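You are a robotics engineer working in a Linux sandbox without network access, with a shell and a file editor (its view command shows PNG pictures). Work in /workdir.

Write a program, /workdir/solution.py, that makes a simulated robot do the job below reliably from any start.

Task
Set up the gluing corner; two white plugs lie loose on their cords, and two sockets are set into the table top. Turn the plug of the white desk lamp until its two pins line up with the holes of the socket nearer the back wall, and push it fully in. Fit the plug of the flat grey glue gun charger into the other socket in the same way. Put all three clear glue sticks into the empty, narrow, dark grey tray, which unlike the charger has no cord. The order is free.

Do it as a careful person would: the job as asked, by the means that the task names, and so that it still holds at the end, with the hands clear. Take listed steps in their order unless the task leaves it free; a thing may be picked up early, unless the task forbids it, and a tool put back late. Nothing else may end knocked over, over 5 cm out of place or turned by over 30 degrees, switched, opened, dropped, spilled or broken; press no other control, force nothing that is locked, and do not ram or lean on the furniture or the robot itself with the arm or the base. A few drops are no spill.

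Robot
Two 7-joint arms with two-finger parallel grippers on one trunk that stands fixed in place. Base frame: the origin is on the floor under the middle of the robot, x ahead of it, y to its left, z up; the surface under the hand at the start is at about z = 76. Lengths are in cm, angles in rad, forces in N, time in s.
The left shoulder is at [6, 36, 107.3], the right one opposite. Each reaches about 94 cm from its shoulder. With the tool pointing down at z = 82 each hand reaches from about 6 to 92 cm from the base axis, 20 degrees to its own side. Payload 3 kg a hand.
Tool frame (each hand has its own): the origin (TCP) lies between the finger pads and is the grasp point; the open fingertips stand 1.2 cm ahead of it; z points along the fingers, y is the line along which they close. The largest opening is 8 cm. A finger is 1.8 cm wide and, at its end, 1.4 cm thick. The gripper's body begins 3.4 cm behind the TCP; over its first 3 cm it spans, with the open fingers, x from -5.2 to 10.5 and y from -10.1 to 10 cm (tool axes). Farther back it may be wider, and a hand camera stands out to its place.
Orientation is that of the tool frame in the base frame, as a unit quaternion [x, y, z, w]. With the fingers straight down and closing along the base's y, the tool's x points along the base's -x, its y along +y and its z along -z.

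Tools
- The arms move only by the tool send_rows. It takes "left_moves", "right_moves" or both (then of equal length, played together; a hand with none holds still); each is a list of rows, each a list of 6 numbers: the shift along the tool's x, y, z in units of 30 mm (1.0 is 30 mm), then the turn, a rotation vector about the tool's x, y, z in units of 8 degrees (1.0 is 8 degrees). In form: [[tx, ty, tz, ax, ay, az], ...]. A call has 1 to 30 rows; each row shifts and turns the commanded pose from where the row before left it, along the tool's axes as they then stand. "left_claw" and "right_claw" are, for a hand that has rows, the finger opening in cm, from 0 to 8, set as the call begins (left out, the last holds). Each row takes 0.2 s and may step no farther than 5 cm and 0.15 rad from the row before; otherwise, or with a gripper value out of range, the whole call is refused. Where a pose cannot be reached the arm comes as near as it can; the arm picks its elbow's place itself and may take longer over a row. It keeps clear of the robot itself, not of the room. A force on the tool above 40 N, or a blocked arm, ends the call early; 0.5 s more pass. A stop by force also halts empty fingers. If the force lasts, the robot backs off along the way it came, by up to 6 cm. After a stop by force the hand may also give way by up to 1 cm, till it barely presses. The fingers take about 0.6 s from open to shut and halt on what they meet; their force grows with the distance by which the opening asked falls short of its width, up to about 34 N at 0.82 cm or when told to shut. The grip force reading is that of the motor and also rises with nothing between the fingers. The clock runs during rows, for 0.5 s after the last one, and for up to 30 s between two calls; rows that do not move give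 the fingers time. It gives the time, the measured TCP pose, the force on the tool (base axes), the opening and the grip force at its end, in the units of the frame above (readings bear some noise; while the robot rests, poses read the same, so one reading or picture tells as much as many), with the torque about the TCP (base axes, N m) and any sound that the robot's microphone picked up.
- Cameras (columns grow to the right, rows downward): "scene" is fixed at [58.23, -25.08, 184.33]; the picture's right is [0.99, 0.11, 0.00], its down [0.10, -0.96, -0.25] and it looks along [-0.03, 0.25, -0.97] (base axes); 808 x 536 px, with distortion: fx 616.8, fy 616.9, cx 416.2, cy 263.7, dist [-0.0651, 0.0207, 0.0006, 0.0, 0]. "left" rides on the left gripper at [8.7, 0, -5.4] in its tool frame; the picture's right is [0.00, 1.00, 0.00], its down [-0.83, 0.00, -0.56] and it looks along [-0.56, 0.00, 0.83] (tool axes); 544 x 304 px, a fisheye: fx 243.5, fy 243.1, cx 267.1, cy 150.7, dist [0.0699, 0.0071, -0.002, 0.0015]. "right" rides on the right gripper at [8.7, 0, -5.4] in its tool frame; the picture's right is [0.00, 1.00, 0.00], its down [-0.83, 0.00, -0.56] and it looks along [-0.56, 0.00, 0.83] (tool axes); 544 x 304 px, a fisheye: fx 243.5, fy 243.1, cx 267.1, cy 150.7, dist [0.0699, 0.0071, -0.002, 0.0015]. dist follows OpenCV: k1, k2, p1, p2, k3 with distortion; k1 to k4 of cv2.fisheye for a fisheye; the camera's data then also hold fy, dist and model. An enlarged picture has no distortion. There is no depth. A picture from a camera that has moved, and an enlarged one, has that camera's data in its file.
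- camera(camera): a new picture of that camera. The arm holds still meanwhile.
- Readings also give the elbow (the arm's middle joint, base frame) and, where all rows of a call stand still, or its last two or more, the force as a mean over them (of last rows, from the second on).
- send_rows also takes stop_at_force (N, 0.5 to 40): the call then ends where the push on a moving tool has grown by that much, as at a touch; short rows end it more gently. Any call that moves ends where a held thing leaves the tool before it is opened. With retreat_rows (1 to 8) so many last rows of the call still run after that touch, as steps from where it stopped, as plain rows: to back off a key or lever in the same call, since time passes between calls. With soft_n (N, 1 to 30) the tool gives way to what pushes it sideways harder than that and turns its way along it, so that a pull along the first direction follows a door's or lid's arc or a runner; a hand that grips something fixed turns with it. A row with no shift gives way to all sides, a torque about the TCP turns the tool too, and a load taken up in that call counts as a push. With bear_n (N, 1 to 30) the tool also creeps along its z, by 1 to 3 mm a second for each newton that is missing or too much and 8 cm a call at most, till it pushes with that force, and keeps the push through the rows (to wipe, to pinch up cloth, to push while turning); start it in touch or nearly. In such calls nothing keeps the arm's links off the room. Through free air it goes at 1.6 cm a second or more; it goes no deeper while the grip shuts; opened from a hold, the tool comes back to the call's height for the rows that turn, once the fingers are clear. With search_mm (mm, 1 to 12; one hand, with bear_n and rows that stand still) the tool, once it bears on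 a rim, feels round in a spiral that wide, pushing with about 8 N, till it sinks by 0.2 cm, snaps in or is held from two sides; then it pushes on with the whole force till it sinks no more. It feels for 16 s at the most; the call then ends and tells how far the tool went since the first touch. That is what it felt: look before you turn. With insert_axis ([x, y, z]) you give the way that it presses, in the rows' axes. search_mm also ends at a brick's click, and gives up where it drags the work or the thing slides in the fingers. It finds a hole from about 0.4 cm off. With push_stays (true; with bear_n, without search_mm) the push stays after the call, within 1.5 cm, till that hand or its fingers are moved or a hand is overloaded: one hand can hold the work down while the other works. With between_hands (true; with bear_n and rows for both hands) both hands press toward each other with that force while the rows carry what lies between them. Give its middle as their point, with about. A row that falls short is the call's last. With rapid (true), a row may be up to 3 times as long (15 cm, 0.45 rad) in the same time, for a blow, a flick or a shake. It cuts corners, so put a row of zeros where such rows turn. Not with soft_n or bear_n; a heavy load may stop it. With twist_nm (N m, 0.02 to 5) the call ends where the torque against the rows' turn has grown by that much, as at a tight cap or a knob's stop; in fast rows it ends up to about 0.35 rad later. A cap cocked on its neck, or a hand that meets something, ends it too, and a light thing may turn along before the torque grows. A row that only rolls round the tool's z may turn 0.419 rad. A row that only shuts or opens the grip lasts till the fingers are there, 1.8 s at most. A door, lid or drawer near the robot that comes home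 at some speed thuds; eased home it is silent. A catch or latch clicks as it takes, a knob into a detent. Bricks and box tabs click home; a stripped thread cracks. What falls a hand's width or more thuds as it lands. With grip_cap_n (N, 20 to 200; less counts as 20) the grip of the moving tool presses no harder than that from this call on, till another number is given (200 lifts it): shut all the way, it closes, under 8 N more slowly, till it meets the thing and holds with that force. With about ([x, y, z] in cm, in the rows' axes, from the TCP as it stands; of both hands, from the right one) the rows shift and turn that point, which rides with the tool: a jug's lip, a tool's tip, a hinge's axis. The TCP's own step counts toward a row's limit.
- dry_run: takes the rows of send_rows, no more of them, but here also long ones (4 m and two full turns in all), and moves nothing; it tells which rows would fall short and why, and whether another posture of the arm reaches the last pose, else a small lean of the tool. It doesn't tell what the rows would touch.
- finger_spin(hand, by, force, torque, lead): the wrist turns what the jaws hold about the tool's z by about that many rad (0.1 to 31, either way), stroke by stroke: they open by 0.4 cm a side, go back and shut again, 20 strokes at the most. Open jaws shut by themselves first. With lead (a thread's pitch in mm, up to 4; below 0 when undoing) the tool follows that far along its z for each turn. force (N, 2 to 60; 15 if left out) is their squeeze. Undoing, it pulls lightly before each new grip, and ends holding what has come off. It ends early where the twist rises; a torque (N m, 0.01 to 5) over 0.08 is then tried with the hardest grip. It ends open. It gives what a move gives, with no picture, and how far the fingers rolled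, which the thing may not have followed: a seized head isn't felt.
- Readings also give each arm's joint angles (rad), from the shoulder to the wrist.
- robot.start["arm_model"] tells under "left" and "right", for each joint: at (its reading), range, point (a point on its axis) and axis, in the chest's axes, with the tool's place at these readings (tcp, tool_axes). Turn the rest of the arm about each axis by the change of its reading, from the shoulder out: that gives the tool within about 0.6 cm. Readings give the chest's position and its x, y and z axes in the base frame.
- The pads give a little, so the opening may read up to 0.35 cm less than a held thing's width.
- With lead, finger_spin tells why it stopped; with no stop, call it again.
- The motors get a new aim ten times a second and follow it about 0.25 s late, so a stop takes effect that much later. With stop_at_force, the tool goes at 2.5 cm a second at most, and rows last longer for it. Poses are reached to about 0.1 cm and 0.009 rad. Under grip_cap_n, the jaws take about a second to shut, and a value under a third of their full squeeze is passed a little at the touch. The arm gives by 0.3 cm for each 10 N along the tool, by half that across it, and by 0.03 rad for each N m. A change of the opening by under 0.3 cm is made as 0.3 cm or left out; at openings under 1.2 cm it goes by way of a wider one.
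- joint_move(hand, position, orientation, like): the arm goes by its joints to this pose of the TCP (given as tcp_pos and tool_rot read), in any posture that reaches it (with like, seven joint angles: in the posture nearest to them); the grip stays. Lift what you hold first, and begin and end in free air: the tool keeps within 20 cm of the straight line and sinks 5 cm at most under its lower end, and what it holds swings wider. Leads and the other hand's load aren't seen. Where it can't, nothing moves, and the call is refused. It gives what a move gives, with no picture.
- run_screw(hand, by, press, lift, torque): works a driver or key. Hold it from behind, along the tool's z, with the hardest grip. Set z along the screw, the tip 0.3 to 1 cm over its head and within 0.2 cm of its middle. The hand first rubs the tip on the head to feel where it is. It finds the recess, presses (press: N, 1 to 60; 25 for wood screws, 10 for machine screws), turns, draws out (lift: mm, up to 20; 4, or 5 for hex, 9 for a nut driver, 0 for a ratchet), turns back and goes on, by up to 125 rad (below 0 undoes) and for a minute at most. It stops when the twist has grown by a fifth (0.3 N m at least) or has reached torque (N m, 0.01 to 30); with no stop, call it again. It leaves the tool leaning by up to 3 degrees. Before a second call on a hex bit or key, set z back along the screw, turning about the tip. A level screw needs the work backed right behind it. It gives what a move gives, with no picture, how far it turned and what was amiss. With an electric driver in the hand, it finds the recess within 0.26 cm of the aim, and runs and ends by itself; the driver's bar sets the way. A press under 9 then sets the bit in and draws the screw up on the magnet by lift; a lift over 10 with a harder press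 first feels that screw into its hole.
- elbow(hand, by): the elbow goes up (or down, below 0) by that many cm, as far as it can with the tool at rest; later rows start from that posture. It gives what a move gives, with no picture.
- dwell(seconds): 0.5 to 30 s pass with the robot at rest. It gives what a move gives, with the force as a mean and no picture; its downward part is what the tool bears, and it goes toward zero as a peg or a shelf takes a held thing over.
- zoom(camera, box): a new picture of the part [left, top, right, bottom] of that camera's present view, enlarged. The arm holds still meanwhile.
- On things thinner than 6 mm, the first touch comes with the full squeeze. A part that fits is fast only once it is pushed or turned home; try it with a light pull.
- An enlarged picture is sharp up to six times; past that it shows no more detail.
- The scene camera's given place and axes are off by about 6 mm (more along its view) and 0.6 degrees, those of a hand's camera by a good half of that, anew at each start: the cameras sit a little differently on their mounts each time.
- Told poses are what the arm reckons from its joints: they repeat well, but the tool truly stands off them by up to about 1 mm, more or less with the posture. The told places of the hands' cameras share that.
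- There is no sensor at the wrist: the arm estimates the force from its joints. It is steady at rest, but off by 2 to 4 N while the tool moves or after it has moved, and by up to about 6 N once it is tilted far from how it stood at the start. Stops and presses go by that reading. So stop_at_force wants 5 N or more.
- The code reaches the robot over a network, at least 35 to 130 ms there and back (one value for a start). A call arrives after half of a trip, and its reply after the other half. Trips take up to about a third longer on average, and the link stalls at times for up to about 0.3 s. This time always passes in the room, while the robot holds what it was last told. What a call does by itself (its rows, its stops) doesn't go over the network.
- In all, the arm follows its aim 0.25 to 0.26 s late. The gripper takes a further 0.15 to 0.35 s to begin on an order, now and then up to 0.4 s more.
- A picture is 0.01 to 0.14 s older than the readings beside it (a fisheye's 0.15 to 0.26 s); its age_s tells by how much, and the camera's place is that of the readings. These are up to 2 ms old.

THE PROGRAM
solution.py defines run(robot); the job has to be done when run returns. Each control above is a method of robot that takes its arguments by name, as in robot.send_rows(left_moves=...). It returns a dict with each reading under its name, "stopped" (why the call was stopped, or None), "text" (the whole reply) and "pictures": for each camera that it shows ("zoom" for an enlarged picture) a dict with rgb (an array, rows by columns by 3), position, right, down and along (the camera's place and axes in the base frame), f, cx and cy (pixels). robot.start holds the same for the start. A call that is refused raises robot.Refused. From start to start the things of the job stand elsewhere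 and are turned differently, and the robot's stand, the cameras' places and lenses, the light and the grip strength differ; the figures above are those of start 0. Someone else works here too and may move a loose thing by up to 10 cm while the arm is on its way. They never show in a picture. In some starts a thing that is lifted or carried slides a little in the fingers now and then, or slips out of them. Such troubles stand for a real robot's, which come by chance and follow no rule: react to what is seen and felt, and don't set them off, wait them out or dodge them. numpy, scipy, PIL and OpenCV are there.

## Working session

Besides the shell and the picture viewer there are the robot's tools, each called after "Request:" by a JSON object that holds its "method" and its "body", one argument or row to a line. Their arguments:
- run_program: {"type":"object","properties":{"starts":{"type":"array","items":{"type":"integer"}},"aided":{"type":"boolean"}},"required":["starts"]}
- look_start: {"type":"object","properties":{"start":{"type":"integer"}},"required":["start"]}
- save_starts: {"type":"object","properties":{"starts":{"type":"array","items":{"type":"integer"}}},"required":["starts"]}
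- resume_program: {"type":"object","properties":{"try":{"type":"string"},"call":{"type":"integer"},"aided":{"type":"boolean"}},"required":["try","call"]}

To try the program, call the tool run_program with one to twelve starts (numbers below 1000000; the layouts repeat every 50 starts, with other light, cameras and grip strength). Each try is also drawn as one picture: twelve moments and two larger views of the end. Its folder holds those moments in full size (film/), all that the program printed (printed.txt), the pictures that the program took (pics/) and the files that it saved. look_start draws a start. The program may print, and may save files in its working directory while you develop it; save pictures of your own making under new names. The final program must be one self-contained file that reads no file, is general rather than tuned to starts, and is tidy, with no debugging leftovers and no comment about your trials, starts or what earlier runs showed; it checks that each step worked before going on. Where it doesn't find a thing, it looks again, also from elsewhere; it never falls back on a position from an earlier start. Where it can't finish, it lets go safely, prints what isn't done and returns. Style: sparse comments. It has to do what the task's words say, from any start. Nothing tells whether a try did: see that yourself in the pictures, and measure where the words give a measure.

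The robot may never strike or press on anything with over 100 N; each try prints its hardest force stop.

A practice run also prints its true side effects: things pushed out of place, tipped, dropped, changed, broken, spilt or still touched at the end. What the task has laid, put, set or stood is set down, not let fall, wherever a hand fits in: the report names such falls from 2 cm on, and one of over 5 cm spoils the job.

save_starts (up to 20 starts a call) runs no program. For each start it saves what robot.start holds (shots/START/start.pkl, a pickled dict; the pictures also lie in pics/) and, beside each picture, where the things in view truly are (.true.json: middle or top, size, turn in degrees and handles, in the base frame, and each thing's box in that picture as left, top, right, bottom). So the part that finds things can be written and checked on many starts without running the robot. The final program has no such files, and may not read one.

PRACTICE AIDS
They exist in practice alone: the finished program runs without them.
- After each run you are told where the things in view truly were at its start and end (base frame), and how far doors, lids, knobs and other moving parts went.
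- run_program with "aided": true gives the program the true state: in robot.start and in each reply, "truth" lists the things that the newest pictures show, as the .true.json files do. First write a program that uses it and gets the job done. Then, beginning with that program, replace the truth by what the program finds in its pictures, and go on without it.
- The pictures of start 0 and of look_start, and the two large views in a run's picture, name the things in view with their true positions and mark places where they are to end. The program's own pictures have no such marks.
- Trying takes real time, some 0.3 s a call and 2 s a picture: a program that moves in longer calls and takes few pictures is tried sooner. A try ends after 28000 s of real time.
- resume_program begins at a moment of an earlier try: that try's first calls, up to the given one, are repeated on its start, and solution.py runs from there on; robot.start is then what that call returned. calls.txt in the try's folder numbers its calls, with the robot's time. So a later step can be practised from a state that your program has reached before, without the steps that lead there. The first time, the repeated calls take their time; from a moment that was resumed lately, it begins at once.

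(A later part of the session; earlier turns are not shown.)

```bash
cd /workdir; cat src/j_job.py
```

```text
# ---------------------------------------------------------------- the job

AT_EDGE = np.array([-5.0, 0, -0.55])
LOOKOUTS = [(-62, 8), (-62, 40), (-38, 40), (-38, 8), (-14, 10)]
STICK_COUNT = 3
EASY_REACH = 79.0
FALLEN = 0.45


def difference(a, b):
    return norm(a.centre - b.centre), norm(rotvec(a.frame.T @ b.frame))


def roll_of(plug):
    """How far a plug is rolled about its cord."""
    return np.arctan2(-plug.frame[2, 0], plug.frame[2, 2])


def righted(plug, most=None):
    """The plug rolled back toward upright, by default only if its roll is too small to be measured."""
    roll = roll_of(plug)
    most = max(0.3 - abs(roll), 0) if most is None else most
    return Pose(plug.centre, plug.frame @ rot([0, -np.clip(roll, -most, most), 0]), plug.score)


class Load:
    """A thing in a hand: its pose in the tool frame, and where it was picked up."""

    def __init__(self, plan, held, blocks):
        self.arm, self.handling, self.held, self.blocks = plan.arm, plan.handling, held, blocks
        self.origin = Pose(self.pose.centre, yawed(-plan.skew) @ self.pose.frame)
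        self.left_at, self.wrist = None, self.arm.joints[6]

    @property
    def pose(self):
        return self.arm.pose.carrying(self.held)

    def tool_at(self, pose):
        return pose.carrying(self.held.inverse())

    def mishap(self):
        slipped = "left the tool" in str(self.arm.rig.state["stopped"])
        return Slip("the thing slipped out") if slipped else Setback("the thing was held back")

    def lift(self):
        if not self.arm.go(self.arm.pose.centre + 2.5 * UP, pace=0.3, stop_at_force=30):
            raise self.mishap()

    def route(self, goals):
        goal, path = plan_carry(self.arm, self.blocks, self.handling, self.held.inverse(), goals)
        if not goal:
            raise_elbow(self.arm, self.blocks, self.arm.pose.raised(1))
            goal, path = plan_carry(self.arm, self.blocks, self.handling, self.held.inverse(), goals)
        if not goal:
            raise Setback("the thing cannot be carried there in this grasp")
        return goal, path

    def carry(self, path, height, shift=(0, 0, 0)):
        """Follows a planned path, but ends above its goal, and shifted if there is room for that."""
        arm, paths = self.arm, np.array([path, path])
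        paths[:, -1, :3] += height * UP + np.outer([1, 0], shift)
        paths[:, -2, :2], paths[:, -2, 2] = paths[:, -1, :2], paths[:, -2:, 2].max(1)
        (cost,), _ = play(arm.chain, arm.joints[None], paths[:1], self.blocks, arm.gap)
        if not arm.follow(paths[int(cost >= BLOCKED)], pace=0.6):
            raise self.mishap()


class Job:
    def __init__(self, robot):
        self.rig = Rig(robot)
        self.scene = self.load = None
        self.stowed = 0
        self.failures, self.fetches, self.rightings = (collections.Counter() for _ in range(3))
        self.handlings = {name: copy.deepcopy(PLUG) for name in PLUGS}

    # -- getting about

    def travel(self, arm, target, claw=None, without=()):
        point, gap = waypoint(target.centre, target.frame), arm.gap if claw is None else claw
        costs, _, paths = plan_travel(arm, self.scene.blocks(*without), point[None], gap)
        note("travel", arm.name, target.centre, costs[0])  # dbg
        if costs[0] >= BLOCKED:
            raise Setback("there is no clear way for the arm")
        if not arm.follow(paths[0], claw):
            raise Setback("the arm met something on its way")

    def park(self, arm, again=True):
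        """Takes an arm to a place where it hides little from the overhead camera."""
        spots = [(40, 48, 106), (30, 56, 106), (42, 34, 108), (24, 62, 104), (48, 58, 108), (32, 40, 108)]
        targets = np.array([(x, arm.side * y, z, 0, 0, np.pi + arm.side * 0.26) for x, y, z in spots])
        costs, joints, paths = plan_travel(arm, self.scene.blocks(), targets, arm.gap)
        centres, radii = arm.chain.links(joints)
        centres = np.concatenate([centres, targets[:, None, :3] + 6 * UP], 1)
        eye = self.rig.overhead.wide.position
        rays = unit(self.scene.area() - eye)
        offside = norm(np.cross((centres - eye)[:, :, None], rays))
        hidden = (offside < np.r_[radii + 1, 11][:, None]).any(1).mean(1)
        best = (costs + 60 * hidden + 0.1 * np.arange(len(spots))).argmin()
        if costs[best] > 5 or hidden[best] > 0.02: note("park", arm.name, best, costs, hidden)  # dbg
        if norm(targets[best, :3] - arm.pose.centre) > 1.5 and (costs[best] >= BLOCKED or not arm.follow(paths[best])):
            if again:
                self.unwind(arm)
                self.park(arm, False)

    def unwind(self, arm):
        """Takes an arm back to its first posture: the hand by the freest way, and then the joints."""
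        targets = np.array([[*arm.first["position"][:2], 104, *share * arm.point[3:5], arm.point[5] + turn]
                            for share in (0, 0.5, 1) for turn in (0, -1, 1, -2, 2)])
        costs, _, paths = plan_travel(arm, self.scene.blocks(), targets, 8.0)
        note("unwind", costs)  # dbg
        if not arm.follow(paths[costs.argmin()], 8.0, 0.5) and self.rig.state["stopped"]:
            raise Setback("the arm is caught on something")
        self.rig.call("joint_move", hand=arm.name, **arm.first)

    def settle(self, arm, target):
        for _ in range(2):
            if norm(arm.pose.centre - target.centre) > 0.08 or difference(arm.pose, target)[1] > 0.015:
                arm.go(target.centre, target.frame, pace=0.5)

    # -- looking

    def find_table(self):
        camera = self.rig.overhead
        for attempt in range(3):
            for guess in table_candidates([camera.picture()])[:1 + attempt]:
                view = camera.zoom(guess.world([-SOCKET_SPACING / 2, 0, 0]), 17)
                far, near = (fit_socket(view, socket, 1.2) for socket in Scene(guess).sockets.values())
                note("table", guess.score, far.score, near.score)  # dbg
                if min(far.score, near.score) > 0.25 and far.score + near.score > 0.85:
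                    self.scene = Scene(Pose(far.centre, yawed(bearing(far.centre - near.centre))))
                    return
            for arm in self.rig.arms:
                arm.go([38 - 4 * attempt, arm.side * (46 + 8 * attempt), 108])
        raise Setback("the sockets cannot be seen")

    def measure_sockets(self):
        """Places the sockets by the hand camera, and corrects the overhead camera by them."""
        arm, scene = self.rig.arms[0], self.scene
        middle = scene.table.world([-SOCKET_SPACING / 2, 0, 0])
        out = bearing(middle - arm.chain.shoulder)
        self.travel(arm, Pose(middle - 9 * heading(out) + 18 * UP, tool_frame(out + np.pi, -0.35)), 6.0)
        arm.camera.calibrate()
        found = [fit_socket(arm.camera.zoom(socket.centre, 8), socket, 3.0) for socket in scene.sockets.values()]
        note("sockets", [s.score for s in found])  # dbg
        check("socket", found[0].centre), check("socket", found[1].centre)  # dbg
        if min(socket.score for socket in found) < 0.3:
            return
        camera = self.rig.overhead
        seen = camera.present().project([socket.centre for socket in scene.sockets.values()])
        foot = np.r_[arm.camera.present().position[:2], PLATE_Z]
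        real = np.array([socket.centre - foot for socket in found])
        real = foot + real * SOCKET_SPACING / norm(real[0] - real[1])
        check("socket", real[0]), check("socket", real[1])  # dbg
        scale = np.array([0.6, 0.6, 1.0, 0.01, 0.01, 0.01])

        def misfit(x):
            view = camera.wide.corrected(*np.split(x * scale, 2))
            return np.r_[(view.project(real) - seen).ravel() * view.pixel(middle) / 0.1, x]

        camera.shift, camera.turn = np.split(optimize.least_squares(misfit, np.zeros(6)).x * scale, 2)
        frame = yawed(bearing(real[0] - real[1]))
        scene.place(Pose(real.mean(0) + frame[:, 0] * SOCKET_SPACING / 2, frame))
        scene.read_lamp([arm.camera.picture()])

    def survey(self):
        for arm in self.rig.arms:
            self.park(arm)
        camera = self.rig.overhead
        views = Survey(camera, camera.tiles(self.scene.area(), 0.08))
        self.scene.read_lamp(views)
        self.scene.read_light(views[0])
        self.scene.read_boxes(views)
        self.scene.read_plugs(views)
        for name, plug in self.scene.plugs.items(): check(name + " plug", plug.world([0, 0, -0.95]), plug.frame)  # dbg
        self.scene.read_sticks(views, 0.8 * (self.stowed >= STICK_COUNT))
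        dump("survey", views=list(views), scene=self.scene)  # dbg
        return views

    def missing(self):
        """The readers for what is still needed but has not been seen."""
        scene = self.scene
        if len(scene.plugs) < len(PLUGS):
            yield scene.read_plugs
        if self.stowed < STICK_COUNT and not scene.tray:
            yield scene.read_boxes
        if self.stowed < STICK_COUNT and not scene.sticks:
            yield functools.partial(scene.read_sticks, least=0)

    def search(self, lookout):
        """Looks for what is missing with the nearer hand's camera, above the fingers in its picture."""
        spot, area = self.scene.table.world([*lookout, 0]), self.scene.area()
        arm, other = sorted(self.rig.arms, key=lambda arm: norm(spot - arm.chain.shoulder))
        out = bearing(spot - arm.chain.shoulder)
        self.park(other)
        self.travel(arm, Pose(spot - 6 * heading(out) + 26 * UP, tool_frame(out + np.pi)), 6.0)
        arm.camera.calibrate()
        views = Survey(arm.camera, arm.camera.tiles(area[norm(area - spot) < 18], 0.08))
        views[0].size = views[0].size * [1, 0.7]
        for read in self.missing():
            read(views)
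        note("searched", lookout, list(self.missing()) == [])  # dbg
        dump("search", views=list(views), scene=self.scene)  # dbg

    def look_at_plug(self, arm, plug):
        arm.camera.calibrate()
        view = arm.camera.zoom(plug.centre, 6)
        dump("plug", view=view, plug=plug, scene=self.scene)  # dbg
        found = fit_plug(view, plug.centre, 1.6, self.scene, plug.yaw)
        note("plug seen", found.centre - plug.centre, found.score, np.degrees(found.tilt))  # dbg
        check("plug", found.world([0, 0, -0.95]), found.frame)  # dbg
        if found.score < 0.28:
            self.scene.mirages.append(plug.centre)
            raise Setback("the plug is not where it was")
        return righted(found)

    def inspect(self, plug):
        """Looks at a plug from the side."""
        arm = self.rig.arms[0]
        out = (plug.centre - arm.chain.shoulder) * [1, 1, 0]
        back = unit(out) * max(norm(out) - EASY_REACH + 6, 6)
        self.travel(arm, Pose(plug.centre - back + 12 * UP, tool_frame(bearing(-out), -0.2)), 6.0)
        return self.look_at_plug(arm, plug)

    def look_at_held_plug(self, felt=None):
        arm, held = self.load.arm, self.load.held
        note("gap", arm.gap)  # dbg
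        if not -0.5 < arm.gap - 2 * PLUG_HALF[np.abs(held.frame[1]).argmax()] < 0.3:
            raise Setback("the plug is not squarely in the fingers")
        view = arm.camera.zoom(self.load.pose.centre, 3.8)
        floor = float(self.scene.floor(self.load.pose.centre)) + 0.1
        dump("held", view=view, tool=arm.pose, held=held, floor=floor, gap=arm.gap, felt=felt)  # dbg
        self.load.held = fit_held_plug(view, arm.pose, held, floor, felt)
        note("held", self.load.held.centre, "was", held.centre, np.degrees(rotvec(self.load.held.frame @ held.frame.T)), self.load.held.score)  # dbg
        check("plug", self.load.pose.world([0, 0, -0.95]), self.load.pose.frame)  # dbg

    def look_at_stick(self, arm, stick):
        arm.camera.calibrate()
        views = Survey(None, [arm.camera.zoom(stick.centre, 10)])
        dump("stick", view=views[0], stick=stick, scene=self.scene)  # dbg
        top = TopView(views, stick.centre, 0.0, (-11, 11), (-11, 11), 0.1)
        found = [other for other in self.scene.sticks_in(top, views, 3, [stick])
                 if segment_gap(other, stick) < 2 and norm(other.centre - stick.centre) < 3.5]
        if not found:
            self.scene.mirages.append(stick.centre)
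            if self.scene.doubt(stick) > 1 and stick.score > 0.55:
                return stick
            raise Setback("the glue stick is not where it was")
        along = found[0].local(stick.centre)[0]
        if 0.7 < abs(along) < 2:
            found[0].centre = found[0].world([along / 2, 0, 0])
        check("stick", found[0].centre, found[0].frame)  # dbg
        return found[0]

    # -- handling

    def take(self, thing, choose, look, without=()):
        """Goes over a thing, looks at it again and grasps it; returns the plan, if there is one."""
        for looks in range(3):
            plan = choose(thing)
            if plan is None:
                self.scene.bumps.clear()
                return None
            arm, tool = plan.arm, thing.carrying(plan.grasp)
            tool.frame = yawed(plan.skew) @ tool.frame
            note("plan", arm.name, plan.cost, "grasp", plan.grasp.centre, np.degrees(np.arcsin(plan.grasp.frame[2, 0])), "skew", np.degrees(plan.skew), "goal", self.scene.table.local(plan.goal.centre), "turn", np.degrees(plan.goal.turn))  # dbg
            shift, turn = difference(arm.pose, tool.raised(HOVER))
            if looks and shift < 3 and turn < 0.5:
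                break
            for other in self.rig.arms:
                if other is not arm and other.pose.centre[2] < TABLE_Z + 27:
                    self.park(other)
            self.travel(arm, tool.raised(HOVER), max(plan.handling.opening, 5.8), without)
            if looks < 2:
                thing = look(arm, thing)
        arm.go(tool.centre + 3 * UP, tool.frame, plan.handling.opening, pace=0.5)
        reached = arm.go(tool.centre, tool.frame, pace=0.4, stop_at_force=12)
        if not reached and arm.pose.centre[2] > tool.centre[2] + 0.5:
            self.scene.bumps += [arm.pose.world([0, side * (arm.gap / 2 + 0.7), 1.2]) for side in (-1, 1)]
            raise Setback("the fingers came down on something")
        self.scene.bumps.clear()
        arm.grip(0)
        self.load = Load(plan, arm.pose.inverse().carrying(tool.carrying(plan.grasp.inverse())),
                         self.scene.blocks(*without))
        return plan

    def let_go(self):
        load, self.load = self.load, None
        load.left_at = load.pose
        note("let go", load.arm.gap)  # dbg
        load.arm.grip(np.clip(load.arm.gap * 1.25, load.handling.release, 8.0))
        load.arm.withdraw()

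    def set_down(self, goals):
        """Leaves the thing in hand on the table, at the best of some places."""
        _, path = self.load.route(goals)
        self.load.carry(path, 2.5)
        self.load.arm.go(path[-1, :3], pace=0.3, stop_at_force=10)
        self.let_go()

    def put_back(self, goals=()):
        """Sets down what the hand holds, where it was picked up or at one of these places near there."""
< truncated lines 302-504 >
... elif self.align(socket, goal, path) and self.insert(name, seat):
                return
            else:
                arm.go(arm.pose.centre + 3 * UP, pace=0.3)
                self.look_at_held_plug()
        raise Setback("the pins do not find the holes")

    def pivot(self, socket, goal, path):
        """Turns the plug in the fingers: the plate's edge holds its pins back while the hand moves over them."""
        load, arm = self.load, self.load.arm
        load.carry(path, 2)
        self.look_at_held_plug()
        grasp, seat = load.held.inverse(), goal.ending.seat
        frames, costs = lean_costs(arm, load.blocks, seat.world([grasp.centre]), goal.facing)
        beyond = rot(0.25 * socket.frame[:, 1])
        shares = np.r_[0, np.linspace(0, 1, 7)][:, None]
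        tools, plugs = (rot(shares * rotvec(beyond @ end @ start.T)) @ start
                        for start, end in ((arm.pose.frame, frames[costs.argmin()]), (load.pose.frame, seat.frame)))
        pins = socket.world(AT_EDGE + np.outer([0, 0.7, 0.85, 0.95, 0.95, 0.95, 0.95, 0.95], [1, 0, 0]))
        path = np.concatenate([[arm.point], waypoint(pins + plugs @ (grasp.centre - PIN_ENDS), tools)])
        path[:, 5] = np.unwrap(path[:, 5])
        arm.follow(path, pace=0.3)
        arm.nudge(np.zeros(3)); note("pivoted", arm.force, arm.pose.centre - path[-1, :3], "lean", np.degrees(np.arcsin(tools[[0, -1], 2, 0])), "rel", np.degrees(rotvec(tools[-1].T @ plugs[-1] @ load.held.frame.T)))  # dbg
        likely = tools[-1].T @ plugs[-1]
        load.held = Pose(-likely @ grasp.centre, likely)
        arm.go(arm.pose.centre - 1.0 * socket.frame[:, 0], pace=0.3)
        arm.go(arm.pose.centre + 3 * UP, pace=0.3)
        self.look_at_held_plug(Pose(socket.world(AT_EDGE - [0.1, 0, 0]), socket.frame))

    def align(self, socket, goal, path):
        """Brings the pins just over the holes, as the hand camera sees both; False if the plug slipped too far."""
        load, arm = self.load, self.load.arm
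        planned = load.tool_at(goal)
        lens = planned.world(arm.camera.place) - goal.centre
        ahead, lift = unit(planned.frame[:, 0] * [1, 1, 0]), 5.0
        out = dot(lens, ahead)
        shadow = max(out + (2 - out) * (lens[2] + lift + 1.2) / (lens[2] + z) for z in (-1.2, 1.2))
        load.carry(path, lift, -ahead * np.clip(shadow + 2.7, 0, 5))
        if planned.frame[2, 2] > -0.85:
            raise_elbow(arm, load.blocks, planned)
        view = arm.camera.zoom(socket.centre, 5.5)
        dump("socket", view=view, socket=socket)  # dbg
        found = fit_socket(view, socket, 0.8)
        note("socket seen", found.centre - socket.centre, np.degrees(rotvec(found.frame @ socket.frame.T))[2], found.score)  # dbg
        check("socket", found.centre)  # dbg
        goal.ending.seat.centre = (found if found.score > 0.3 else socket).world(SEATED)
        for height in (1.5, 0.5):
            self.look_at_held_plug()
            target = load.tool_at(goal)
            if norm(rotvec(target.frame.T @ planned.frame)) > 0.14:
                return False
            target.frame = rot(rotvec(target.frame @ planned.frame.T) * [0.5, 0.5, 1]) @ planned.frame
            pins = goal.ending.seat.world(PIN_ENDS) + (PIN_LENGTH + height) * UP
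            target.centre = pins - target.frame @ load.held.world(PIN_ENDS)
            arm.go(target.centre, target.frame, pace=0.4)
        self.settle(arm, target)
        return True

    def push(self, arm, rest, limit, line=UP):
        """Pushes down a line up to a force, giving way across it, and eases off again; True if something snapped in."""
        aim, give, side, snapped = arm.pose.centre[2], 1 / 60, np.zeros(3), False
        for _ in range(18):
            push = arm.force - rest
            if push[2] > (22 if snapped else limit):
                break
            before, side = side, push - line * push[2] / line[2]
            give *= 0.4 if dot(side, before) < -16 else 1
            step = np.clip((36 - push[2]) / 30, 0.1 if push[2] < 33 else 0.04, 0.4)
            reply = arm.nudge(np.clip(give * side, -0.2, 0.2) - step * UP)
            aim, snapped = aim - step, snapped or "snap" in reply["text"]
            note("push", arm.pose.centre[2], arm.force - rest, snapped)  # dbg
            if reply["stopped"]:
                return snapped
        arm.nudge((arm.pose.centre[2] - aim) * UP)
        note("eased", arm.pose.centre[2], arm.force - rest)  # dbg
        return snapped

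    def insert(self, name, seat):
        """Feels the pins into the holes and pushes the plug home; False if the holes were missed."""
        scene, load, arm = self.scene, self.load, self.load.arm
        depth = lambda: seat.centre[2] + PIN_LENGTH - load.pose.centre[2]
        arm.nudge(np.zeros(3))
        rest = arm.force
        heard = arm.nudge(-1.6 * UP, stop_at_force=10)["text"]
        note("touch", depth(), arm.force - rest)  # dbg
        if depth() < -0.6:
            raise Setback("something lies on the socket")
        if depth() < 0.45:
            down = -UP @ arm.pose.frame
            heard += arm.send(np.zeros((2, 6)), bear_n=12, search_mm=5, insert_axis=down.tolist())["text"]
            note("search", depth(), arm.force - rest)  # dbg
        straight = abs(load.held.inverse().centre[1]) < 0.9
        snapped = self.push(arm, rest, 0 if depth() < 0.35 else 33 if straight else 14) or "snap" in heard
        self.look_at_held_plug()
        reached = depth()
        note("end", reached, arm.force - rest, snapped)  # dbg
        if not snapped and reached < 0.5:
            return False
        self.let_go()
        if (not snapped or reached < PIN_LENGTH - 0.22) and not self.press(arm, name, seat, snapped):
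            scene.moved(name, seat)
            views = self.survey()
            if norm((scene.plugs.get(name, seat).centre - seat.centre)[:2]) > 2:
                raise Setback("the plug came out of the holes")
            with contextlib.suppress(Setback):
                self.free_cord(name, seat, views)
            if not self.press(arm, name, seat, snapped, 37):
                raise Setback("the plug does not go fully in")
        scene.homes[name] = seat
        return True

    def press(self, arm, name, seat, snapped, limit=33):
        """Pushes a plug that stands in its holes home with the shut fingertips; True if it got there."""
        top = seat.world(SEATED)
        tool, tip = plan_press(arm, self.scene.blocks(name + " plug"), top)
        if not tool:
            raise Setback("the top of the plug is out of reach")
        note("press lean", np.degrees(tool.tilt) - 180)  # dbg
        self.travel(arm, tool.raised(4), 0.0)
        self.settle(arm, tool.raised(PIN_LENGTH + 0.3))
        arm.nudge(np.zeros(3))
        rest = arm.force
        heard = arm.nudge(-(PIN_LENGTH + 0.3) * UP, stop_at_force=10)["text"]
        note("press touch", arm.pose.world(tip) - top, arm.force - rest)  # dbg
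        line = arm.pose.world(tip) - self.scene.sockets[name].centre + 0.5 * UP
        snapped = self.push(arm, rest, limit, line) or snapped or "snap" in heard
        felt = arm.pose.world(tip)[2] - top[2]
        note("pressed", arm.pose.world(tip) - top, snapped)  # dbg
        arm.go(arm.pose.centre + 2 * UP, pace=0.5)
        arm.go(arm.pose.centre + 5 * UP, claw=PLUG.opening, pace=0.5)
        seen = fit_plugged(arm.camera.zoom(top, 5), self.scene.sockets[name])
        note("press seen", seen.centre - seat.centre, seen.score); check("plug", seen.world([0, 0, -0.95]), seen.frame)  # dbg
        low, high = sorted([felt, seen.centre[2] - seat.centre[2]])
        return seen.score > 0.25 and (low < 0.25 if snapped else low < 0.12 and high < 0.4)

    # -- glue sticks

    def tray_goals(self, stick):
        tray = self.scene.tray
        place = tray.world([0, (-0.7, 0.7, 0)[self.stowed % 3], -0.3 + 0.75 * (self.stowed > 0)])
        return [goal for turn in (0, np.pi) for goal in goals_at(stick, Pose(place, tray.frame @ yawed(turn)))]

    def staging_goals(self, blocks, stick):
        """Bare places toward the tray, for a stick that cannot be brought into it in one grasp."""
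        scene, goals = self.scene, []
        for far, way, turn in itertools.product((7, 13, 22), np.arange(8) * np.pi / 4, (-0.6, 0, 0.6)):
            pose = Pose(stick.centre + far * heading(way), yawed(turn) @ stick.frame)
            line = pose.world(np.outer([-5, 0, 5], [1, 0, 0]))
            if scene.bare(line).all() and all(scene.vacant(blocks, point, 5.0) for point in line):
                goals.append(Goal(pose, 0.3 * norm(pose.centre - scene.tray.centre), turn))
        return goals

    def plan_stick(self, stick):
        scene, arms, goals = self.scene, self.rig.arms, self.tray_goals(stick)
        blocks, tray = scene.blocks("tray"), [Block(scene.tray, -TRAY_HALF, TRAY_HALF)]
        for staging in (False, True):
            goals = self.staging_goals(blocks + tray, stick) if staging else goals
            for handling, skews in ((STICK, [0]), (STICK_NARROW, [0]), (STICK_ASKEW, [-20, 20, -40, 40])):
                plan = goals and plan_move(arms, blocks, handling, stick, goals, np.radians(skews), container=tray)
                if plan:
                    return plan
        plan = plan_move(arms, blocks, STICK_NARROW, stick, self.tray_goals(stick))
        scene.mirages += [stick.centre] * (plan is None)
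        return plan

    def over_tray(self):
        """Brings the stick over the tray and looks at both; returns the tool's pose for laying it in."""
        scene, load, arm = self.scene, self.load, self.load.arm
        goal, path = load.route(self.tray_goals(load.pose))
        planned, place = load.tool_at(goal), scene.tray.inverse().carrying(goal)
        aside = np.copysign(1.2, -place.centre[1]) * scene.tray.frame[:, 1]
        load.carry(path, 3.5, aside - 4 * unit(planned.frame[:, 0] * [1, 1, 0]))
        first = arm.camera.zoom(load.pose.centre, 9), load.pose
        arm.go(planned.centre + 3.5 * UP, planned.frame, pace=0.5)
        view = arm.camera.zoom(scene.tray.centre, 11)
        dump("tray", view=view, tray=scene.tray, tool=arm.pose, held=load.held, scene=scene, first=first)  # dbg
        view.size[1] = min(view.size[1], view.project(arm.pose.world(PALM_EDGE))[1])
        tray = fit_tray(view, scene.tray, (4, 2))
        note("tray", tray.centre - scene.tray.centre, tray.score, arm.gap)  # dbg
        check("tray", tray.centre, tray.frame)  # dbg
        check("stick", load.pose.centre, load.pose.frame)  # dbg
        if tray.score < 0.5 or norm(tray.centre - scene.tray.centre) > 1.5:
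            scene.tray = None
            raise Setback("the tray is not where it was")
        scene.tray = tray
        overhang = stick_overhang([first, (view, load.pose)], tray, np.sign(load.held.frame[0, 0]))
        note("overhang", overhang)  # dbg
        if arm.gap < 0.25:
            raise Slip("the glue stick slipped out")
        if overhang is None and self.failures["sticks"] < 2:
            raise Setback("the glue stick's end is not seen")
        load.held.centre = load.held.world([overhang or 0, 0, 0])
        check("stick", load.pose.centre, load.pose.frame)  # dbg
        return load.tool_at(tray.carrying(place))

    def stow(self, stick):
        plan = self.take(stick, self.plan_stick, self.look_at_stick, ("tray",))
        if not plan:
            raise Setback("no grasp was found")
        arm = plan.arm
        if not 0.25 < arm.gap < 1.0:
            raise Setback("the glue stick is not in the fingers")
        if flat_gap(self.scene.tray, TRAY_HALF, plan.goal.centre) > 0:
            return self.set_down([plan.goal])
        self.load.held.centre[1] = 0
        target = self.over_tray()
        self.settle(arm, target.raised(2.5))
        arm.go(target.centre, target.frame, pace=0.3, stop_at_force=10)
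        self.let_go()
        dump("stowed", view=arm.camera.zoom(self.scene.tray.centre, 9), tray=self.scene.tray, tool=arm.pose)  # dbg
        self.stowed += 1

    def stow_sticks(self):
        for stick in self.scene.sticks[:max(STICK_COUNT - self.stowed, 1)]:
            self.stow(stick)
            self.failures["sticks"] = 0

    # -- the whole job

    def hindrance(self, name):
        """How much the other plug, its cord and the charger are in this one's way."""
        scene, plug, socket = self.scene, self.scene.plugs[name], self.scene.sockets[name]
        if scene.seated(OTHER[name]):
            return 0.0
        crowded = scene.cord_gap(OTHER[name], np.array([socket.centre, plug.centre])) < 3.5
        covered = name == "lamp" and scene.charger_gap(np.array([socket.centre, *scene.cords[name]])) < 1
        return crowded @ [0.8, 0.3] + covered + 0.04 * scene.tangled(name) * norm(plug.centre - socket.centre)

    def steps(self):
        """What can be done next, each with its rank and name."""
        scene, steps = self.scene, []
        if scene.sticks and scene.tray and self.stowed < STICK_COUNT + 2:
            steps.append((0.0, "sticks", self.stow_sticks))
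        for k, name in enumerate(PLUGS):
            if name in scene.plugs and not scene.seated(name):
                steps.append((0.1 + 0.1 * k + self.hindrance(name), name, functools.partial(self.connect, name)))
        return [(rank + 0.6 * self.failures[name], name, act) for rank, name, act in steps if self.failures[name] < 9]

    def next_step(self):
        self.survey()
        for lookout in LOOKOUTS:
            if not self.steps() and any(self.missing()):
                with contextlib.suppress(Setback):
                    self.search(lookout)
        return min(self.steps(), default=None)

    def undone(self):
        left = [f"the {name}'s plug is not in its socket" for name in PLUGS
                if not (self.scene and self.scene.seated(name))]
        return left + ["not all glue sticks are in the tray"] * (self.stowed < STICK_COUNT)

    def work(self):
        self.find_table()
        self.measure_sockets()
        for _, name, act in itertools.islice(iter(self.next_step, None), 32):
            note("STEP", name)  # dbg
            try:
                act()
            except Setback as setback:
                print(f"Setback ({name}): {setback}")
                note("SETBACK", setback)  # dbg
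                self.failures[name] += setback.weight
                self.recover()
                if 3 <= self.failures[name] < 4:
                    for arm in self.rig.arms:
                        self.unwind(arm)
        dump("final", view=self.rig.overhead.zoom(self.scene.table.world([-20, 10, 0]), 26))  # dbg


def run(robot):
    job = Job(robot)
    try:
        job.work()
    except Setback as setback:
        print("Giving up:", setback)
        with contextlib.suppress(Setback):
            job.recover()
    for line in job.undone():
        print("Not done:", line)
```

```bash
cd /workdir; sed -n 300,506p src/j_job.py
```

```text
    def put_back(self, goals=()):
        """Sets down what the hand holds, where it was picked up or at one of these places near there."""
        load, arm = self.load, self.load.arm
        arm.grip(0)
        if arm.gap < 0.25:
            return
        home = min(goals_at(load.pose, load.origin), key=lambda goal: abs(arm.joints[6] - load.wrist - goal.turn))
        least = min((goal.cost for goal in goals), default=0)
        goals = [Goal(goal, goal.cost - least, goal.turn + home.turn) for goal in goals]
        if goals or norm(load.pose.centre - home.centre) > 0.5:
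            try:
                return self.set_down([*goals, Goal(home, 20, home.turn)])
            except Setback:
                arm.go(arm.pose.centre + (home.centre - load.pose.centre)[2] * UP, pace=0.3, stop_at_force=10)
        self.let_go()

    def recover(self):
        """Puts back what a hand still holds, and lifts the hands off the table."""
        if self.load:
            self.put_back()
        self.load = None
        for arm in self.rig.arms:
            if arm.pose.centre[2] < TABLE_Z + 8:
                arm.withdraw()

    # -- plugs

    def plug_goals(self, endings, plug, pivots=0):
        """The ways for a plug into its socket: upright, a little aslant, or pivoted at the plate's edge first."""
        outward, across, _ = self.scene.table.frame.T
        goals = []
        for ending in endings:
            seat, cost, turn = ending.seat, ending.cost, ending.turn - wrap(plug.yaw - ending.start.yaw)

            def pitched(pitch, pins):
                frame = rot(-across * pitch) @ seat.frame
                return Pose(pins - frame @ PIN_ENDS, frame)

            edge = seat.centre - SEATED + self.scene.table.frame @ AT_EDGE
            for pitch, short in itertools.product((0, -0.09, 0.09), (0, 0.6)):
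                pins = seat.world(PIN_ENDS + short * UP)
                goals.append(Goal(pitched(pitch, pins), cost + 20 * (abs(pitch) + short), turn, ending))
            goals += [Goal(pitched(pitch, edge), cost + 5 + 6 * pivots, turn, ending, facing)
                      for facing in (outward, -outward) for pitch in (0, 0.25, 0.5)]
        return goals

    def handier_goals(self, arm, blocks, name, endings, plug):
        """Places near a plug from where it is easier to go on after its cord has sprung back, or else nearer ones."""
        scene, cord, roll = self.scene, self.scene.cord(name), abs(roll_of(plug))
        shifts = [np.zeros(3)] + [far * heading(way) for far in (3, 6, 9, 12) for way in np.arange(8) * np.pi / 4]
        moves = np.array([shift + turn * UP for shift in shifts for turn in np.radians(np.arange(-90, 91, 30))
                          if scene.vacant(blocks, plug.centre + shift, 3.0)])
        if not len(moves):
            return []

        def resting(move, rolled):
            frame = righted(plug, roll - rolled).frame
            return Pose(np.r_[plug.centre[:2] + move[:2], TABLE_Z + rest_height(frame)], yawed(move[2]) @ frame)

        def cost_from(move, rolled):
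            pose = resting(move, rolled)
            ways = [(PLUG, self.plug_goals(endings, pose))]
            ways += [(PLUG_FALLEN, [Goal(resting(move, 0.2), 14 + relapse, 0.0)])] * bool(rolled)
            return min(pairings(arm, blocks, handling, pose, goals)[2].min(initial=np.inf) for handling, goals in ways)

        trail, relapse, goals = cord.carry(moves), 6 * self.rightings[name] * (roll > FALLEN), []
        sprung = cord.ends(cord.relax(trail[-1], FRICTION["plug"], cord.friction)) - cord.ends(cord.rest)
        lasting = 0.45 * moves + 0.35 * sprung[:, 0]
        efforts = norm(moves * [0.3, 0.3, 1]) + scene.upset(name, cord, trail) + 8
        efforts += 0.1 * (norm(plug.centre + moves - scene.sockets[name].centre) - 12)
        efforts += [4 * (name == "lamp") * scene.drag(name, resting(move, 0)) for move in moves]
        out = (plug.centre - arm.chain.shoulder)[:2]
        gains = norm(out) - np.maximum(norm(out + lasting[:, :2]), EASY_REACH - 6 * (roll > FALLEN))
        rolls = [(0, (0, 0.2, 0.38)), (roll, [roll])] if roll > FALLEN else [(0, {0, roll * (roll > 0.15)})]
        for rolled, left in rolls:
            costs = {k: efforts[k] + 24 - 1.5 * gains[k] + 8 * (rolled > 0)
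                     for k in np.argsort(efforts - 1.5 * gains)[:8] if gains[k] > 1.5}
            handy = ((k, cost_from(lasting[k], rolled)) for k in np.argsort(efforts) if moves[k].any() or not rolled)
            for k, cost in itertools.islice(((k, cost) for k, cost in handy if cost < BLOCKED), 24):
                costs[k] = efforts[k] + (cost + min(cost_from(moves[k], rolled), cost + 16)) / 2
            goals += [Goal(resting(moves[k], angle), cost + (0 if rolled else 12 * angle + relapse), moves[k, 2])
                      for k, cost in costs.items() for angle in left]
        extra = 3 * self.fetches[name] - max(min((goal.cost for goal in goals), default=0) - 24, 0)
        return [Goal(goal, goal.cost + extra, goal.turn) for goal in goals]

    def plan_plug(self, blocks, name, endings, plug):
        arms = self.rig.arms[:1]
        skews = np.radians([0, -11, 11, -22, 22])
        plan = plan_move(arms, blocks, self.handlings[name], plug, self.plug_goals(endings, plug), skews)
        if plan and plan.cost < 22:
            return plan
        goals = self.handier_goals(arms[0], blocks, name, endings, plug)
        handling = PLUG_FALLEN if abs(roll_of(plug)) > FALLEN else PLUG_CORNERS
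        return goals and plan_move(arms, blocks, handling, plug, goals, limit=plan.cost if plan else BLOCKED) or plan

    def pull_cord(self, path, blocks, goals_for, heights):
        """Pinches a cord along a path, at the first of these heights where it runs, and pulls it to a goal."""
        arm, best = self.rig.arms[0], None
        for k in range(1, len(path) - 1):
            bit = Pose(path[k] + 1.5 * UP, yawed(bearing(path[k + 1] - path[k - 1])))
            goals = goals_for(k * CORD_STEP, bit)
            plan = goals and plan_move([arm], blocks, CORD, bit, goals, limit=best.cost if best else BLOCKED)
            if plan:
                best, tool = plan, bit.carrying(plan.grasp)
        if not best:
            raise Setback("the cord cannot be reached")
        note("tug", self.scene.table.local(tool.centre), self.scene.table.local(best.goal.centre), best.cost, np.degrees(tool.tilt), np.degrees(best.goal.turn))  # dbg
        self.travel(arm, tool.raised(HOVER), CORD.opening)
        for height in heights:
            arm.grip(CORD.opening)
            arm.go(tool.centre + height * UP, pace=0.4, stop_at_force=10)
            arm.grip(0)
            arm.camera.picture(); note("pinch", height, arm.gap)  # dbg
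            if arm.gap > 0.2:
                goal, way = plan_carry(arm, blocks, CORD, best.grasp, [best.goal])
                if goal:
                    arm.follow(way, pace=0.4, stop_at_force=12)
                arm.go(np.r_[arm.pose.centre[:2], CORD_Z + 0.5], pace=0.4, stop_at_force=10)
                arm.camera.picture(); note("tugged", arm.gap)  # dbg
                break
        arm.grip(CORD.release)
        arm.withdraw()
        arm.camera.picture()  # dbg

    def draw_nearer(self, name, blocks):
        """Draws a plug that the fingers cannot take nearer by its cord."""
        scene = self.scene
        path, outlet = scene.cords[name], scene.outlet(name)
        out = (scene.plugs[name].centre - self.rig.arms[0].chain.shoulder) * [1, 1, 0]
        shifts = [far * heading(way) for far in (4, 7, 10) for way in np.arange(16) * np.pi / 8]

        def goals_for(along, bit):
            slack = len(path) * CORD_STEP - along - 1.5
            return [Goal(Pose(bit.centre + shift, bit.frame), 12 + 0.4 * along + norm(out + shift) - norm(out), 0.0)
                    for shift in shifts if norm(out + shift) < norm(out) - 2
                    and scene.vacant(blocks, bit.centre + shift, 1.5)
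                    and (outlet is None or norm(bit.centre + shift - outlet) < slack)]

        self.pull_cord(path[:-11], blocks, goals_for, (2.5, 0.8, -0.8))

    def free_cord(self, name, seat, views):
        """Draws a cord out from under its plug and lays it behind the plate, whose edge then holds it back."""
        path = self.scene.caught_strand(name, seat, views)[:12]
        self.scene.plugs[name] = seat.raised(0.6)
        self.scene.jams.append((seat, self.scene.devices.get(name, seat).centre))
        bend, way = seat.world([0, -5, 0]), seat.frame @ unit([np.sign(seat.local(path[0])[0]), -0.35, 0])
        note("strand", seat.local(path[::3])[:, :2])  # dbg
        if not self.scene.on_table(bend + CORD_LENGTH[name] * way, 0):
            raise Setback("the plug stands on its cord")

        def goals_for(along, bit):
            pivot = np.r_[bend[:2], bit.centre[2]]
            length, turn = norm(bit.centre - pivot), wrap(bearing(way) - bit.yaw)
            via = np.r_[(pivot + length * unit(way + unit(bit.centre - pivot)))[:2], 0, 0, 0]
            return [Goal(Pose(pivot + length * way, yawed(share * turn) @ bit.frame), along + 2 - 2 * share,
                         share * turn, via=via) for share in (0, 0.5, 1)]

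        self.pull_cord(path, self.scene.blocks("charger"), goals_for, (-0.2, -1.0))

    def connect(self, name):
        """Takes a plug to its socket and pushes it home, or else to a place from where that can be done."""
        scene, socket, own = self.scene, self.scene.sockets[name], [name + " plug"]
        if name == "charger" and scene.charger_gap(socket.centre) < 5:
            own.append("charger")
        blocks, endings = scene.blocks(*own), scene.endings(name, self.rig.arms[0].chain.shoulder)
        take = functools.partial(self.take, choose=functools.partial(self.plan_plug, blocks, name, endings),
                                 look=self.look_at_plug, without=own)
        plan = take(righted(scene.plugs[name])) or take(self.inspect(scene.plugs[name]))
        load = self.load
        if not plan:
            self.fetches[name] = 1
            return self.draw_nearer(name, blocks)
        self.fetches[name] += not plan.goal.ending
        self.rightings[name] += plan.handling is PLUG_FALLEN and abs(roll_of(plan.goal)) < FALLEN
        try:
            if plan.goal.ending:
                plan.grasp.score += 2
                self.plug_in(name, endings)
            else:
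                load.lift()
                self.set_down([plan.goal])
        except Setback:
            if self.load and norm((load.origin.centre - load.arm.chain.shoulder)[:2]) > EASY_REACH + 5:
                self.put_back(self.handier_goals(load.arm, blocks, name, endings, load.origin))
            raise
        finally:
            scene.moved(name, load.pose if self.load else load.left_at)

    def plug_in(self, name, endings):
        arm, load, socket = self.load.arm, self.load, self.scene.sockets[name]
        self.look_at_held_plug()
        if norm(load.held.centre) > 2.2:
            raise Setback("the fingers hold the plug too near its edge")
        load.lift()
        self.look_at_held_plug()
        pivots = 0
        for _ in range(6):
            goal, path = load.route(self.plug_goals(endings, load.pose, pivots))
            seat = goal.ending.seat
            endings = [Ending(seat, 0.0, seat, 0.0, DIRECT)]
            note("pivot" if goal.facing.any() else "seat", "tilt", np.degrees(goal.tilt), "via", self.scene.table.local(goal.via[:3])[:2], goal.via[2:])  # dbg
            if goal.facing.any():
                self.pivot(socket, goal, path)
                pivots += 1
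            elif self.align(socket, goal, path) and self.insert(name, seat):
                return
            else:
```

```bash
cd /workdir; cat src/d_fit.py; cat dev/t29.py; cat dev/rp.py
```

```text
# ---------------------------------------------------------------- outline fitting

class EdgeMap:
    """The sharp edges that a picture shows round one place, sorted by direction."""

    BINS = 16

    def __init__(self, view, centre, radius, unseen=0.0):
        self.eye = view.position
        along = unit(centre - self.eye)
        right = unit(np.cross(view.axes[1], along))
        self.axes = np.array([right, np.cross(along, right), along])
        pixel = view.pixel(centre)
        self.step = max(0.7 * pixel, radius / 150)
        self.half = int(radius / self.step)
        self.focal = norm(centre - self.eye) / self.step
        line = np.arange(-self.half, self.half + 1) * self.step
        px = view.project(centre + line[None, :, None] * right + line[:, None, None] * self.axes[1])
        self.seen = ((px > 3) & (px < view.size - 4)).all(-1)
        self.grey = sample(view.log_grey(0.4 * self.step / pixel), px)
        self.width = max(1.0, 1.1 * pixel / self.step)
        fine, wide = (np.abs([cv2.filter2D(self.grey, -1, self.kernel(k, s * self.width))
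                              for k in range(self.BINS)]) for s in (1, 2.2))
        response = np.maximum(fine - 0.8 * wide, 0)
        reach = np.ones((2 * int(2 * self.width) + 1,) * 2)
        noise = np.median(np.abs(fine - wide)[:, self.seen])
        level = cv2.dilate(response.max(0), reach) + 3 * noise + 0.0005
        self.sharp = np.where(self.seen, (response / level) ** 2, np.float32(unseen))
        self.spreads = {}

    def kernel(self, k, width):
        angle = np.pi * k / self.BINS
        y, x = np.mgrid[-12:13, -12:13]
        across, along = x * np.cos(angle) + y * np.sin(angle), y * np.cos(angle) - x * np.sin(angle)
        kernel = across * np.exp(-0.5 * (across / width) ** 2 - 0.5 * (along / 3.5) ** 2)
        return (kernel / (kernel * across).sum()).astype(np.float32)

    def discount(self, points):
        """Lets the edges through these points, which belong to something else, count for little."""
        mask = np.zeros(self.seen.shape, np.uint8)
        for column, row in np.clip(self.project(points), -99, 9999):
            cv2.circle(mask, (int(column), int(row)), int(0.35 / self.step), 1, -1)
        self.sharp = np.where(mask, np.minimum(self.sharp, 0.2), self.sharp)

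    def spread(self, slack):
        if slack not in self.spreads:
            maps = self.sharp
            n = int(slack / self.step)
            if n:
                bowl = -0.7 * (np.arange(-n, n + 1) / (n + 0.5)) ** 2
                maps = ndimage.grey_dilation(maps, structure=bowl[None, None])
                maps = ndimage.grey_dilation(maps, structure=bowl[None, :, None])
            self.spreads[slack] = maps
        return self.spreads[slack]

    def project(self, points):
        local = (points - self.eye) @ self.axes.T
        return local[..., :2] / local[..., 2:] * self.focal + self.half

    def support(self, points, tangents, slack):
        """How well an edge runs through each point along its tangent, from 0 to 1."""
        px = self.project(points)
        way = self.project(points + 0.05 * tangents) - px
        k = np.rint(np.arctan2(way[..., 0], -way[..., 1]) / np.pi * self.BINS).astype(int) % self.BINS
        maps = self.spread(slack)
        px = np.clip(px, 0, 2 * self.half)
        px[..., 1] += k * maps.shape[1]
        return sample(maps.reshape(-1, maps.shape[2]), px)


def climb(score, starts, spread, rounds=6, tries=40, shrink=0.7):
    """Improves each start by a narrowing random search; returns them, best first, with scores."""
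    random = np.random.default_rng(0)
    best = np.array(starts, float, ndmin=2)
    count, size = best.shape
    steps = np.tile(np.diag(np.broadcast_to(spread, size).astype(float)), (count, 1, 1))
    mean, rows, elite = best.copy(), np.arange(count), max(tries // 6, 3)
    for _ in range(rounds):
        trials = mean[:, None] + random.standard_normal((count, tries, steps.shape[1])) @ steps
        trials[:, 0], trials[:, 1] = best, mean
        values = score(trials.reshape(-1, size)).reshape(count, tries)
        order = np.argsort(-values, axis=1)[:, :elite]
        chosen = trials[rows[:, None], order]
        moved = (chosen - mean[:, None]) * 0.5 / np.sqrt(elite)
        steps = np.linalg.qr(np.concatenate([steps * shrink, moved], 1), mode="r")
        best, mean, top = chosen[:, 0], chosen.mean(1), values[rows, order[:, 0]]
    order = np.argsort(-top)
    return best[order], top[order]


PLUG_HALF = np.array([1.8, 2.0, 1.2])
PLUG_ROUND, PIN_RADIUS = 0.62, 0.21
PIN_LENGTH, PIN_TIPS = 1.9, np.array([[-0.95, 0, -3.1], [0.95, 0, -3.1]])
PIN_ENDS = np.array([0, 0, -2.9])
SEATED = np.array([0, 0, PLUG_HALF[2]])
SLEEVE_END, SLEEVE_RADIUS = np.array([0, -3.35, 0.15]), 0.55


def box_edges(half, counts):
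    """Points on a box's edges, each with its direction, outward diagonal and share of length."""
    rows = []
    for axis, count in enumerate(counts):
        for signs in itertools.product((-1, 1), repeat=2):
            out = np.insert(np.array(signs, float), axis, 0)
            way = np.eye(3)[axis]
            for t in (np.arange(count) + 0.5) / count * 2 - 1:
                rows.append([*(out + t * way) * half, *way, *out, 2 * half[axis] / count])
    rows = np.array(rows)
    return rows[:, :3], rows[:, 3:6], rows[:, 6:9], rows[:, 9]


class PlugShape:
    """Outline of a plug: a rounded box with pins toward -z and the cord's sleeve toward -y."""

    def __init__(self, density):
        core = PLUG_HALF - PLUG_ROUND
        points, ways, outs, lengths = box_edges(core, (density, density, density // 2))
        rows = [(*point, *way, length, PLUG_ROUND) for point, way, length in zip(points, ways, lengths)]
        corners = np.repeat(list(itertools.product((-1, 1), repeat=3)), 3, 0)
        rows += [(*corner * core, *unit(corner * (1 + np.eye(3)[k % 3])), 0.25, PLUG_ROUND)
                 for k, corner in enumerate(corners)]
        self.outs = np.concatenate([outs, corners])
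        self.domed = np.arange(len(rows)) >= len(outs)
        count = density // 2 + 1
        for side in (-1, 1):
            rows += [(0, y, SLEEVE_END[2], 0, side, 0, 2.2 / count, SLEEVE_RADIUS)
                     for y in np.linspace(-2.2, -3.2, count)]
            rows += [(x, 0, z, 0, 0, side, 1.6 / count, PIN_RADIUS)
                     for x in PIN_TIPS[:, 0] for z in np.linspace(-1.45, -2.75, count)]
        for x, z, _ in heading(np.linspace(0, 2 * np.pi, density, endpoint=False)):
            rows.append((*SLEEVE_END + SLEEVE_RADIUS * np.array([x, 0, z]), -z, 0, x, 2.5 / density, 0))
        rows += [(*(tip + PIN_RADIUS * UP), 0, 0, -1, 0.8, PIN_RADIUS) for tip in PIN_TIPS]
        self.domed = np.r_[self.domed, np.arange(len(self.outs), len(rows)) >= len(rows) - 2]
        rows = np.array(rows)
        self.points, self.ways, self.lengths, self.radii = rows[:, :3], rows[:, 3:6], rows[:, 6], rows[:, 7:]

    def outline(self, eye):
        """For eyes in the plug's frame: outline points, weights, tangents and the length that should stand out."""
        sight = unit(eye[:, None] - self.points)
        normal, n = np.cross(self.ways, sight), len(self.outs)
        weight = norm(normal) * self.lengths
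        normal = unit(normal)
        normal[:, self.domed] = np.cross(sight[:, self.domed], normal[:, self.domed])
        normal[:, :n] *= np.sign(dot(normal[:, :n], self.outs))[..., None]
        weight[:, :n] *= (normal[:, :n] * self.outs).min(-1) > -1e-6
        points = self.points + self.radii * normal
        planes = (np.multiply.outer((-1, 1), PLUG_HALF - 0.06)[:, None, None] - points[:, n:]) / (sight[:, n:] + 1e-9)
        enter, leave = planes.min(0).max(-1), planes.max(0).min(-1)
        weight[:, n:] *= np.maximum(enter, 0) > leave
        faint = dot(weight[:, n:], (enter < leave) & (self.points[n:, 1] < 0))
        return points, weight, np.cross(normal, sight), weight.sum(1) - 0.65 * faint

    def match(self, edge_map, centres, frames, slack, floor=-np.inf):
        """How well a picture's edges follow the outline above a floor, for each pose."""
        points, weight, tangents, length = self.outline(turned(inv(frames), edge_map.eye - centres))
        points = points @ inv(frames) + centres[:, None]
        sunk = weight * (points[..., 2] < floor)
        followed = dot(edge_map.support(points, tangents @ inv(frames), slack), weight - sunk)
        return 2 * followed / (length - sunk.sum(1) + 19)


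ROUGH_PLUG, FINE_PLUG = PlugShape(4), PlugShape(8)


def rest_height(frames):
    """Height of a plug's middle over the level surface that it rests on."""
    up = frames[..., 2, :]
    body = np.abs(up) @ (PLUG_HALF - PLUG_ROUND) + PLUG_ROUND
    return np.maximum(np.maximum(body, (-up @ PIN_TIPS.T).max(-1)), SLEEVE_RADIUS - up @ SLEEVE_END)


from rp import *
cases=[]
for r in list(records('079_start655',['plug']))[-5:-1]:
    if r.n!=365: cases.append((r.view,r.plug.centre,r.scene,r.plug.yaw))
S=list(records('077_start701',['survey']))[0].scene
for n in (227,238,295):
    v=View(pic(f'/workdir/runs/076_start701/pics/{n}_zoom.png')); g=v.at_height(v.position+v.axes[2],78.6)
    if n==295: g=v.at_height(v.position+np.r_[(np.array([390,325])-v.centre)/v.focal,1]@v.axes,78)
    cases.append((v,g,S,None))
imgs=[]
for v,g,S,y in cases:
    t=time.time(); f=fit_plug(v,g,1.6,S,y); print('%.2f tilt %.0f roll %.0f yaw %.0f'%(f.score,np.degrees(f.tilt),np.degrees(roll_of(f)),np.degrees(f.yaw)),f.centre,'%.1fs'%(time.time()-t)); imgs.append(draw_plug(v,f))
sheet(imgs,3,(450,450))
# helpers to re-plan from a recorded survey
from t_end import *
def job(run,k):
    r=list(records('*'+run,['survey']))[k]; J=Job(FR(truth(r.start)['start'])); J.scene=r.scene
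    return J,r.scene,r
def say(pl,S):
    return 'NONE' if not pl else '%.1f p%d o%.1f t%d e%.0f%s'%(pl.cost,np.degrees(np.arcsin(pl.grasp.frame[2,0])),norm(pl.grasp.centre[:2]),np.degrees(pl.goal.turn),pl.goal.ending.cost if pl.goal.ending else -1,(' PIVOT' if pl.goal.facing.any() else '')+(' VIA' if not np.isnan(pl.goal.via[0]) else '')+(' FETCH %s'%S.table.local(pl.goal.centre)[:2].round() if not pl.goal.ending else '')+(' skew %d'%np.degrees(pl.skew) if pl.skew else ''))
```

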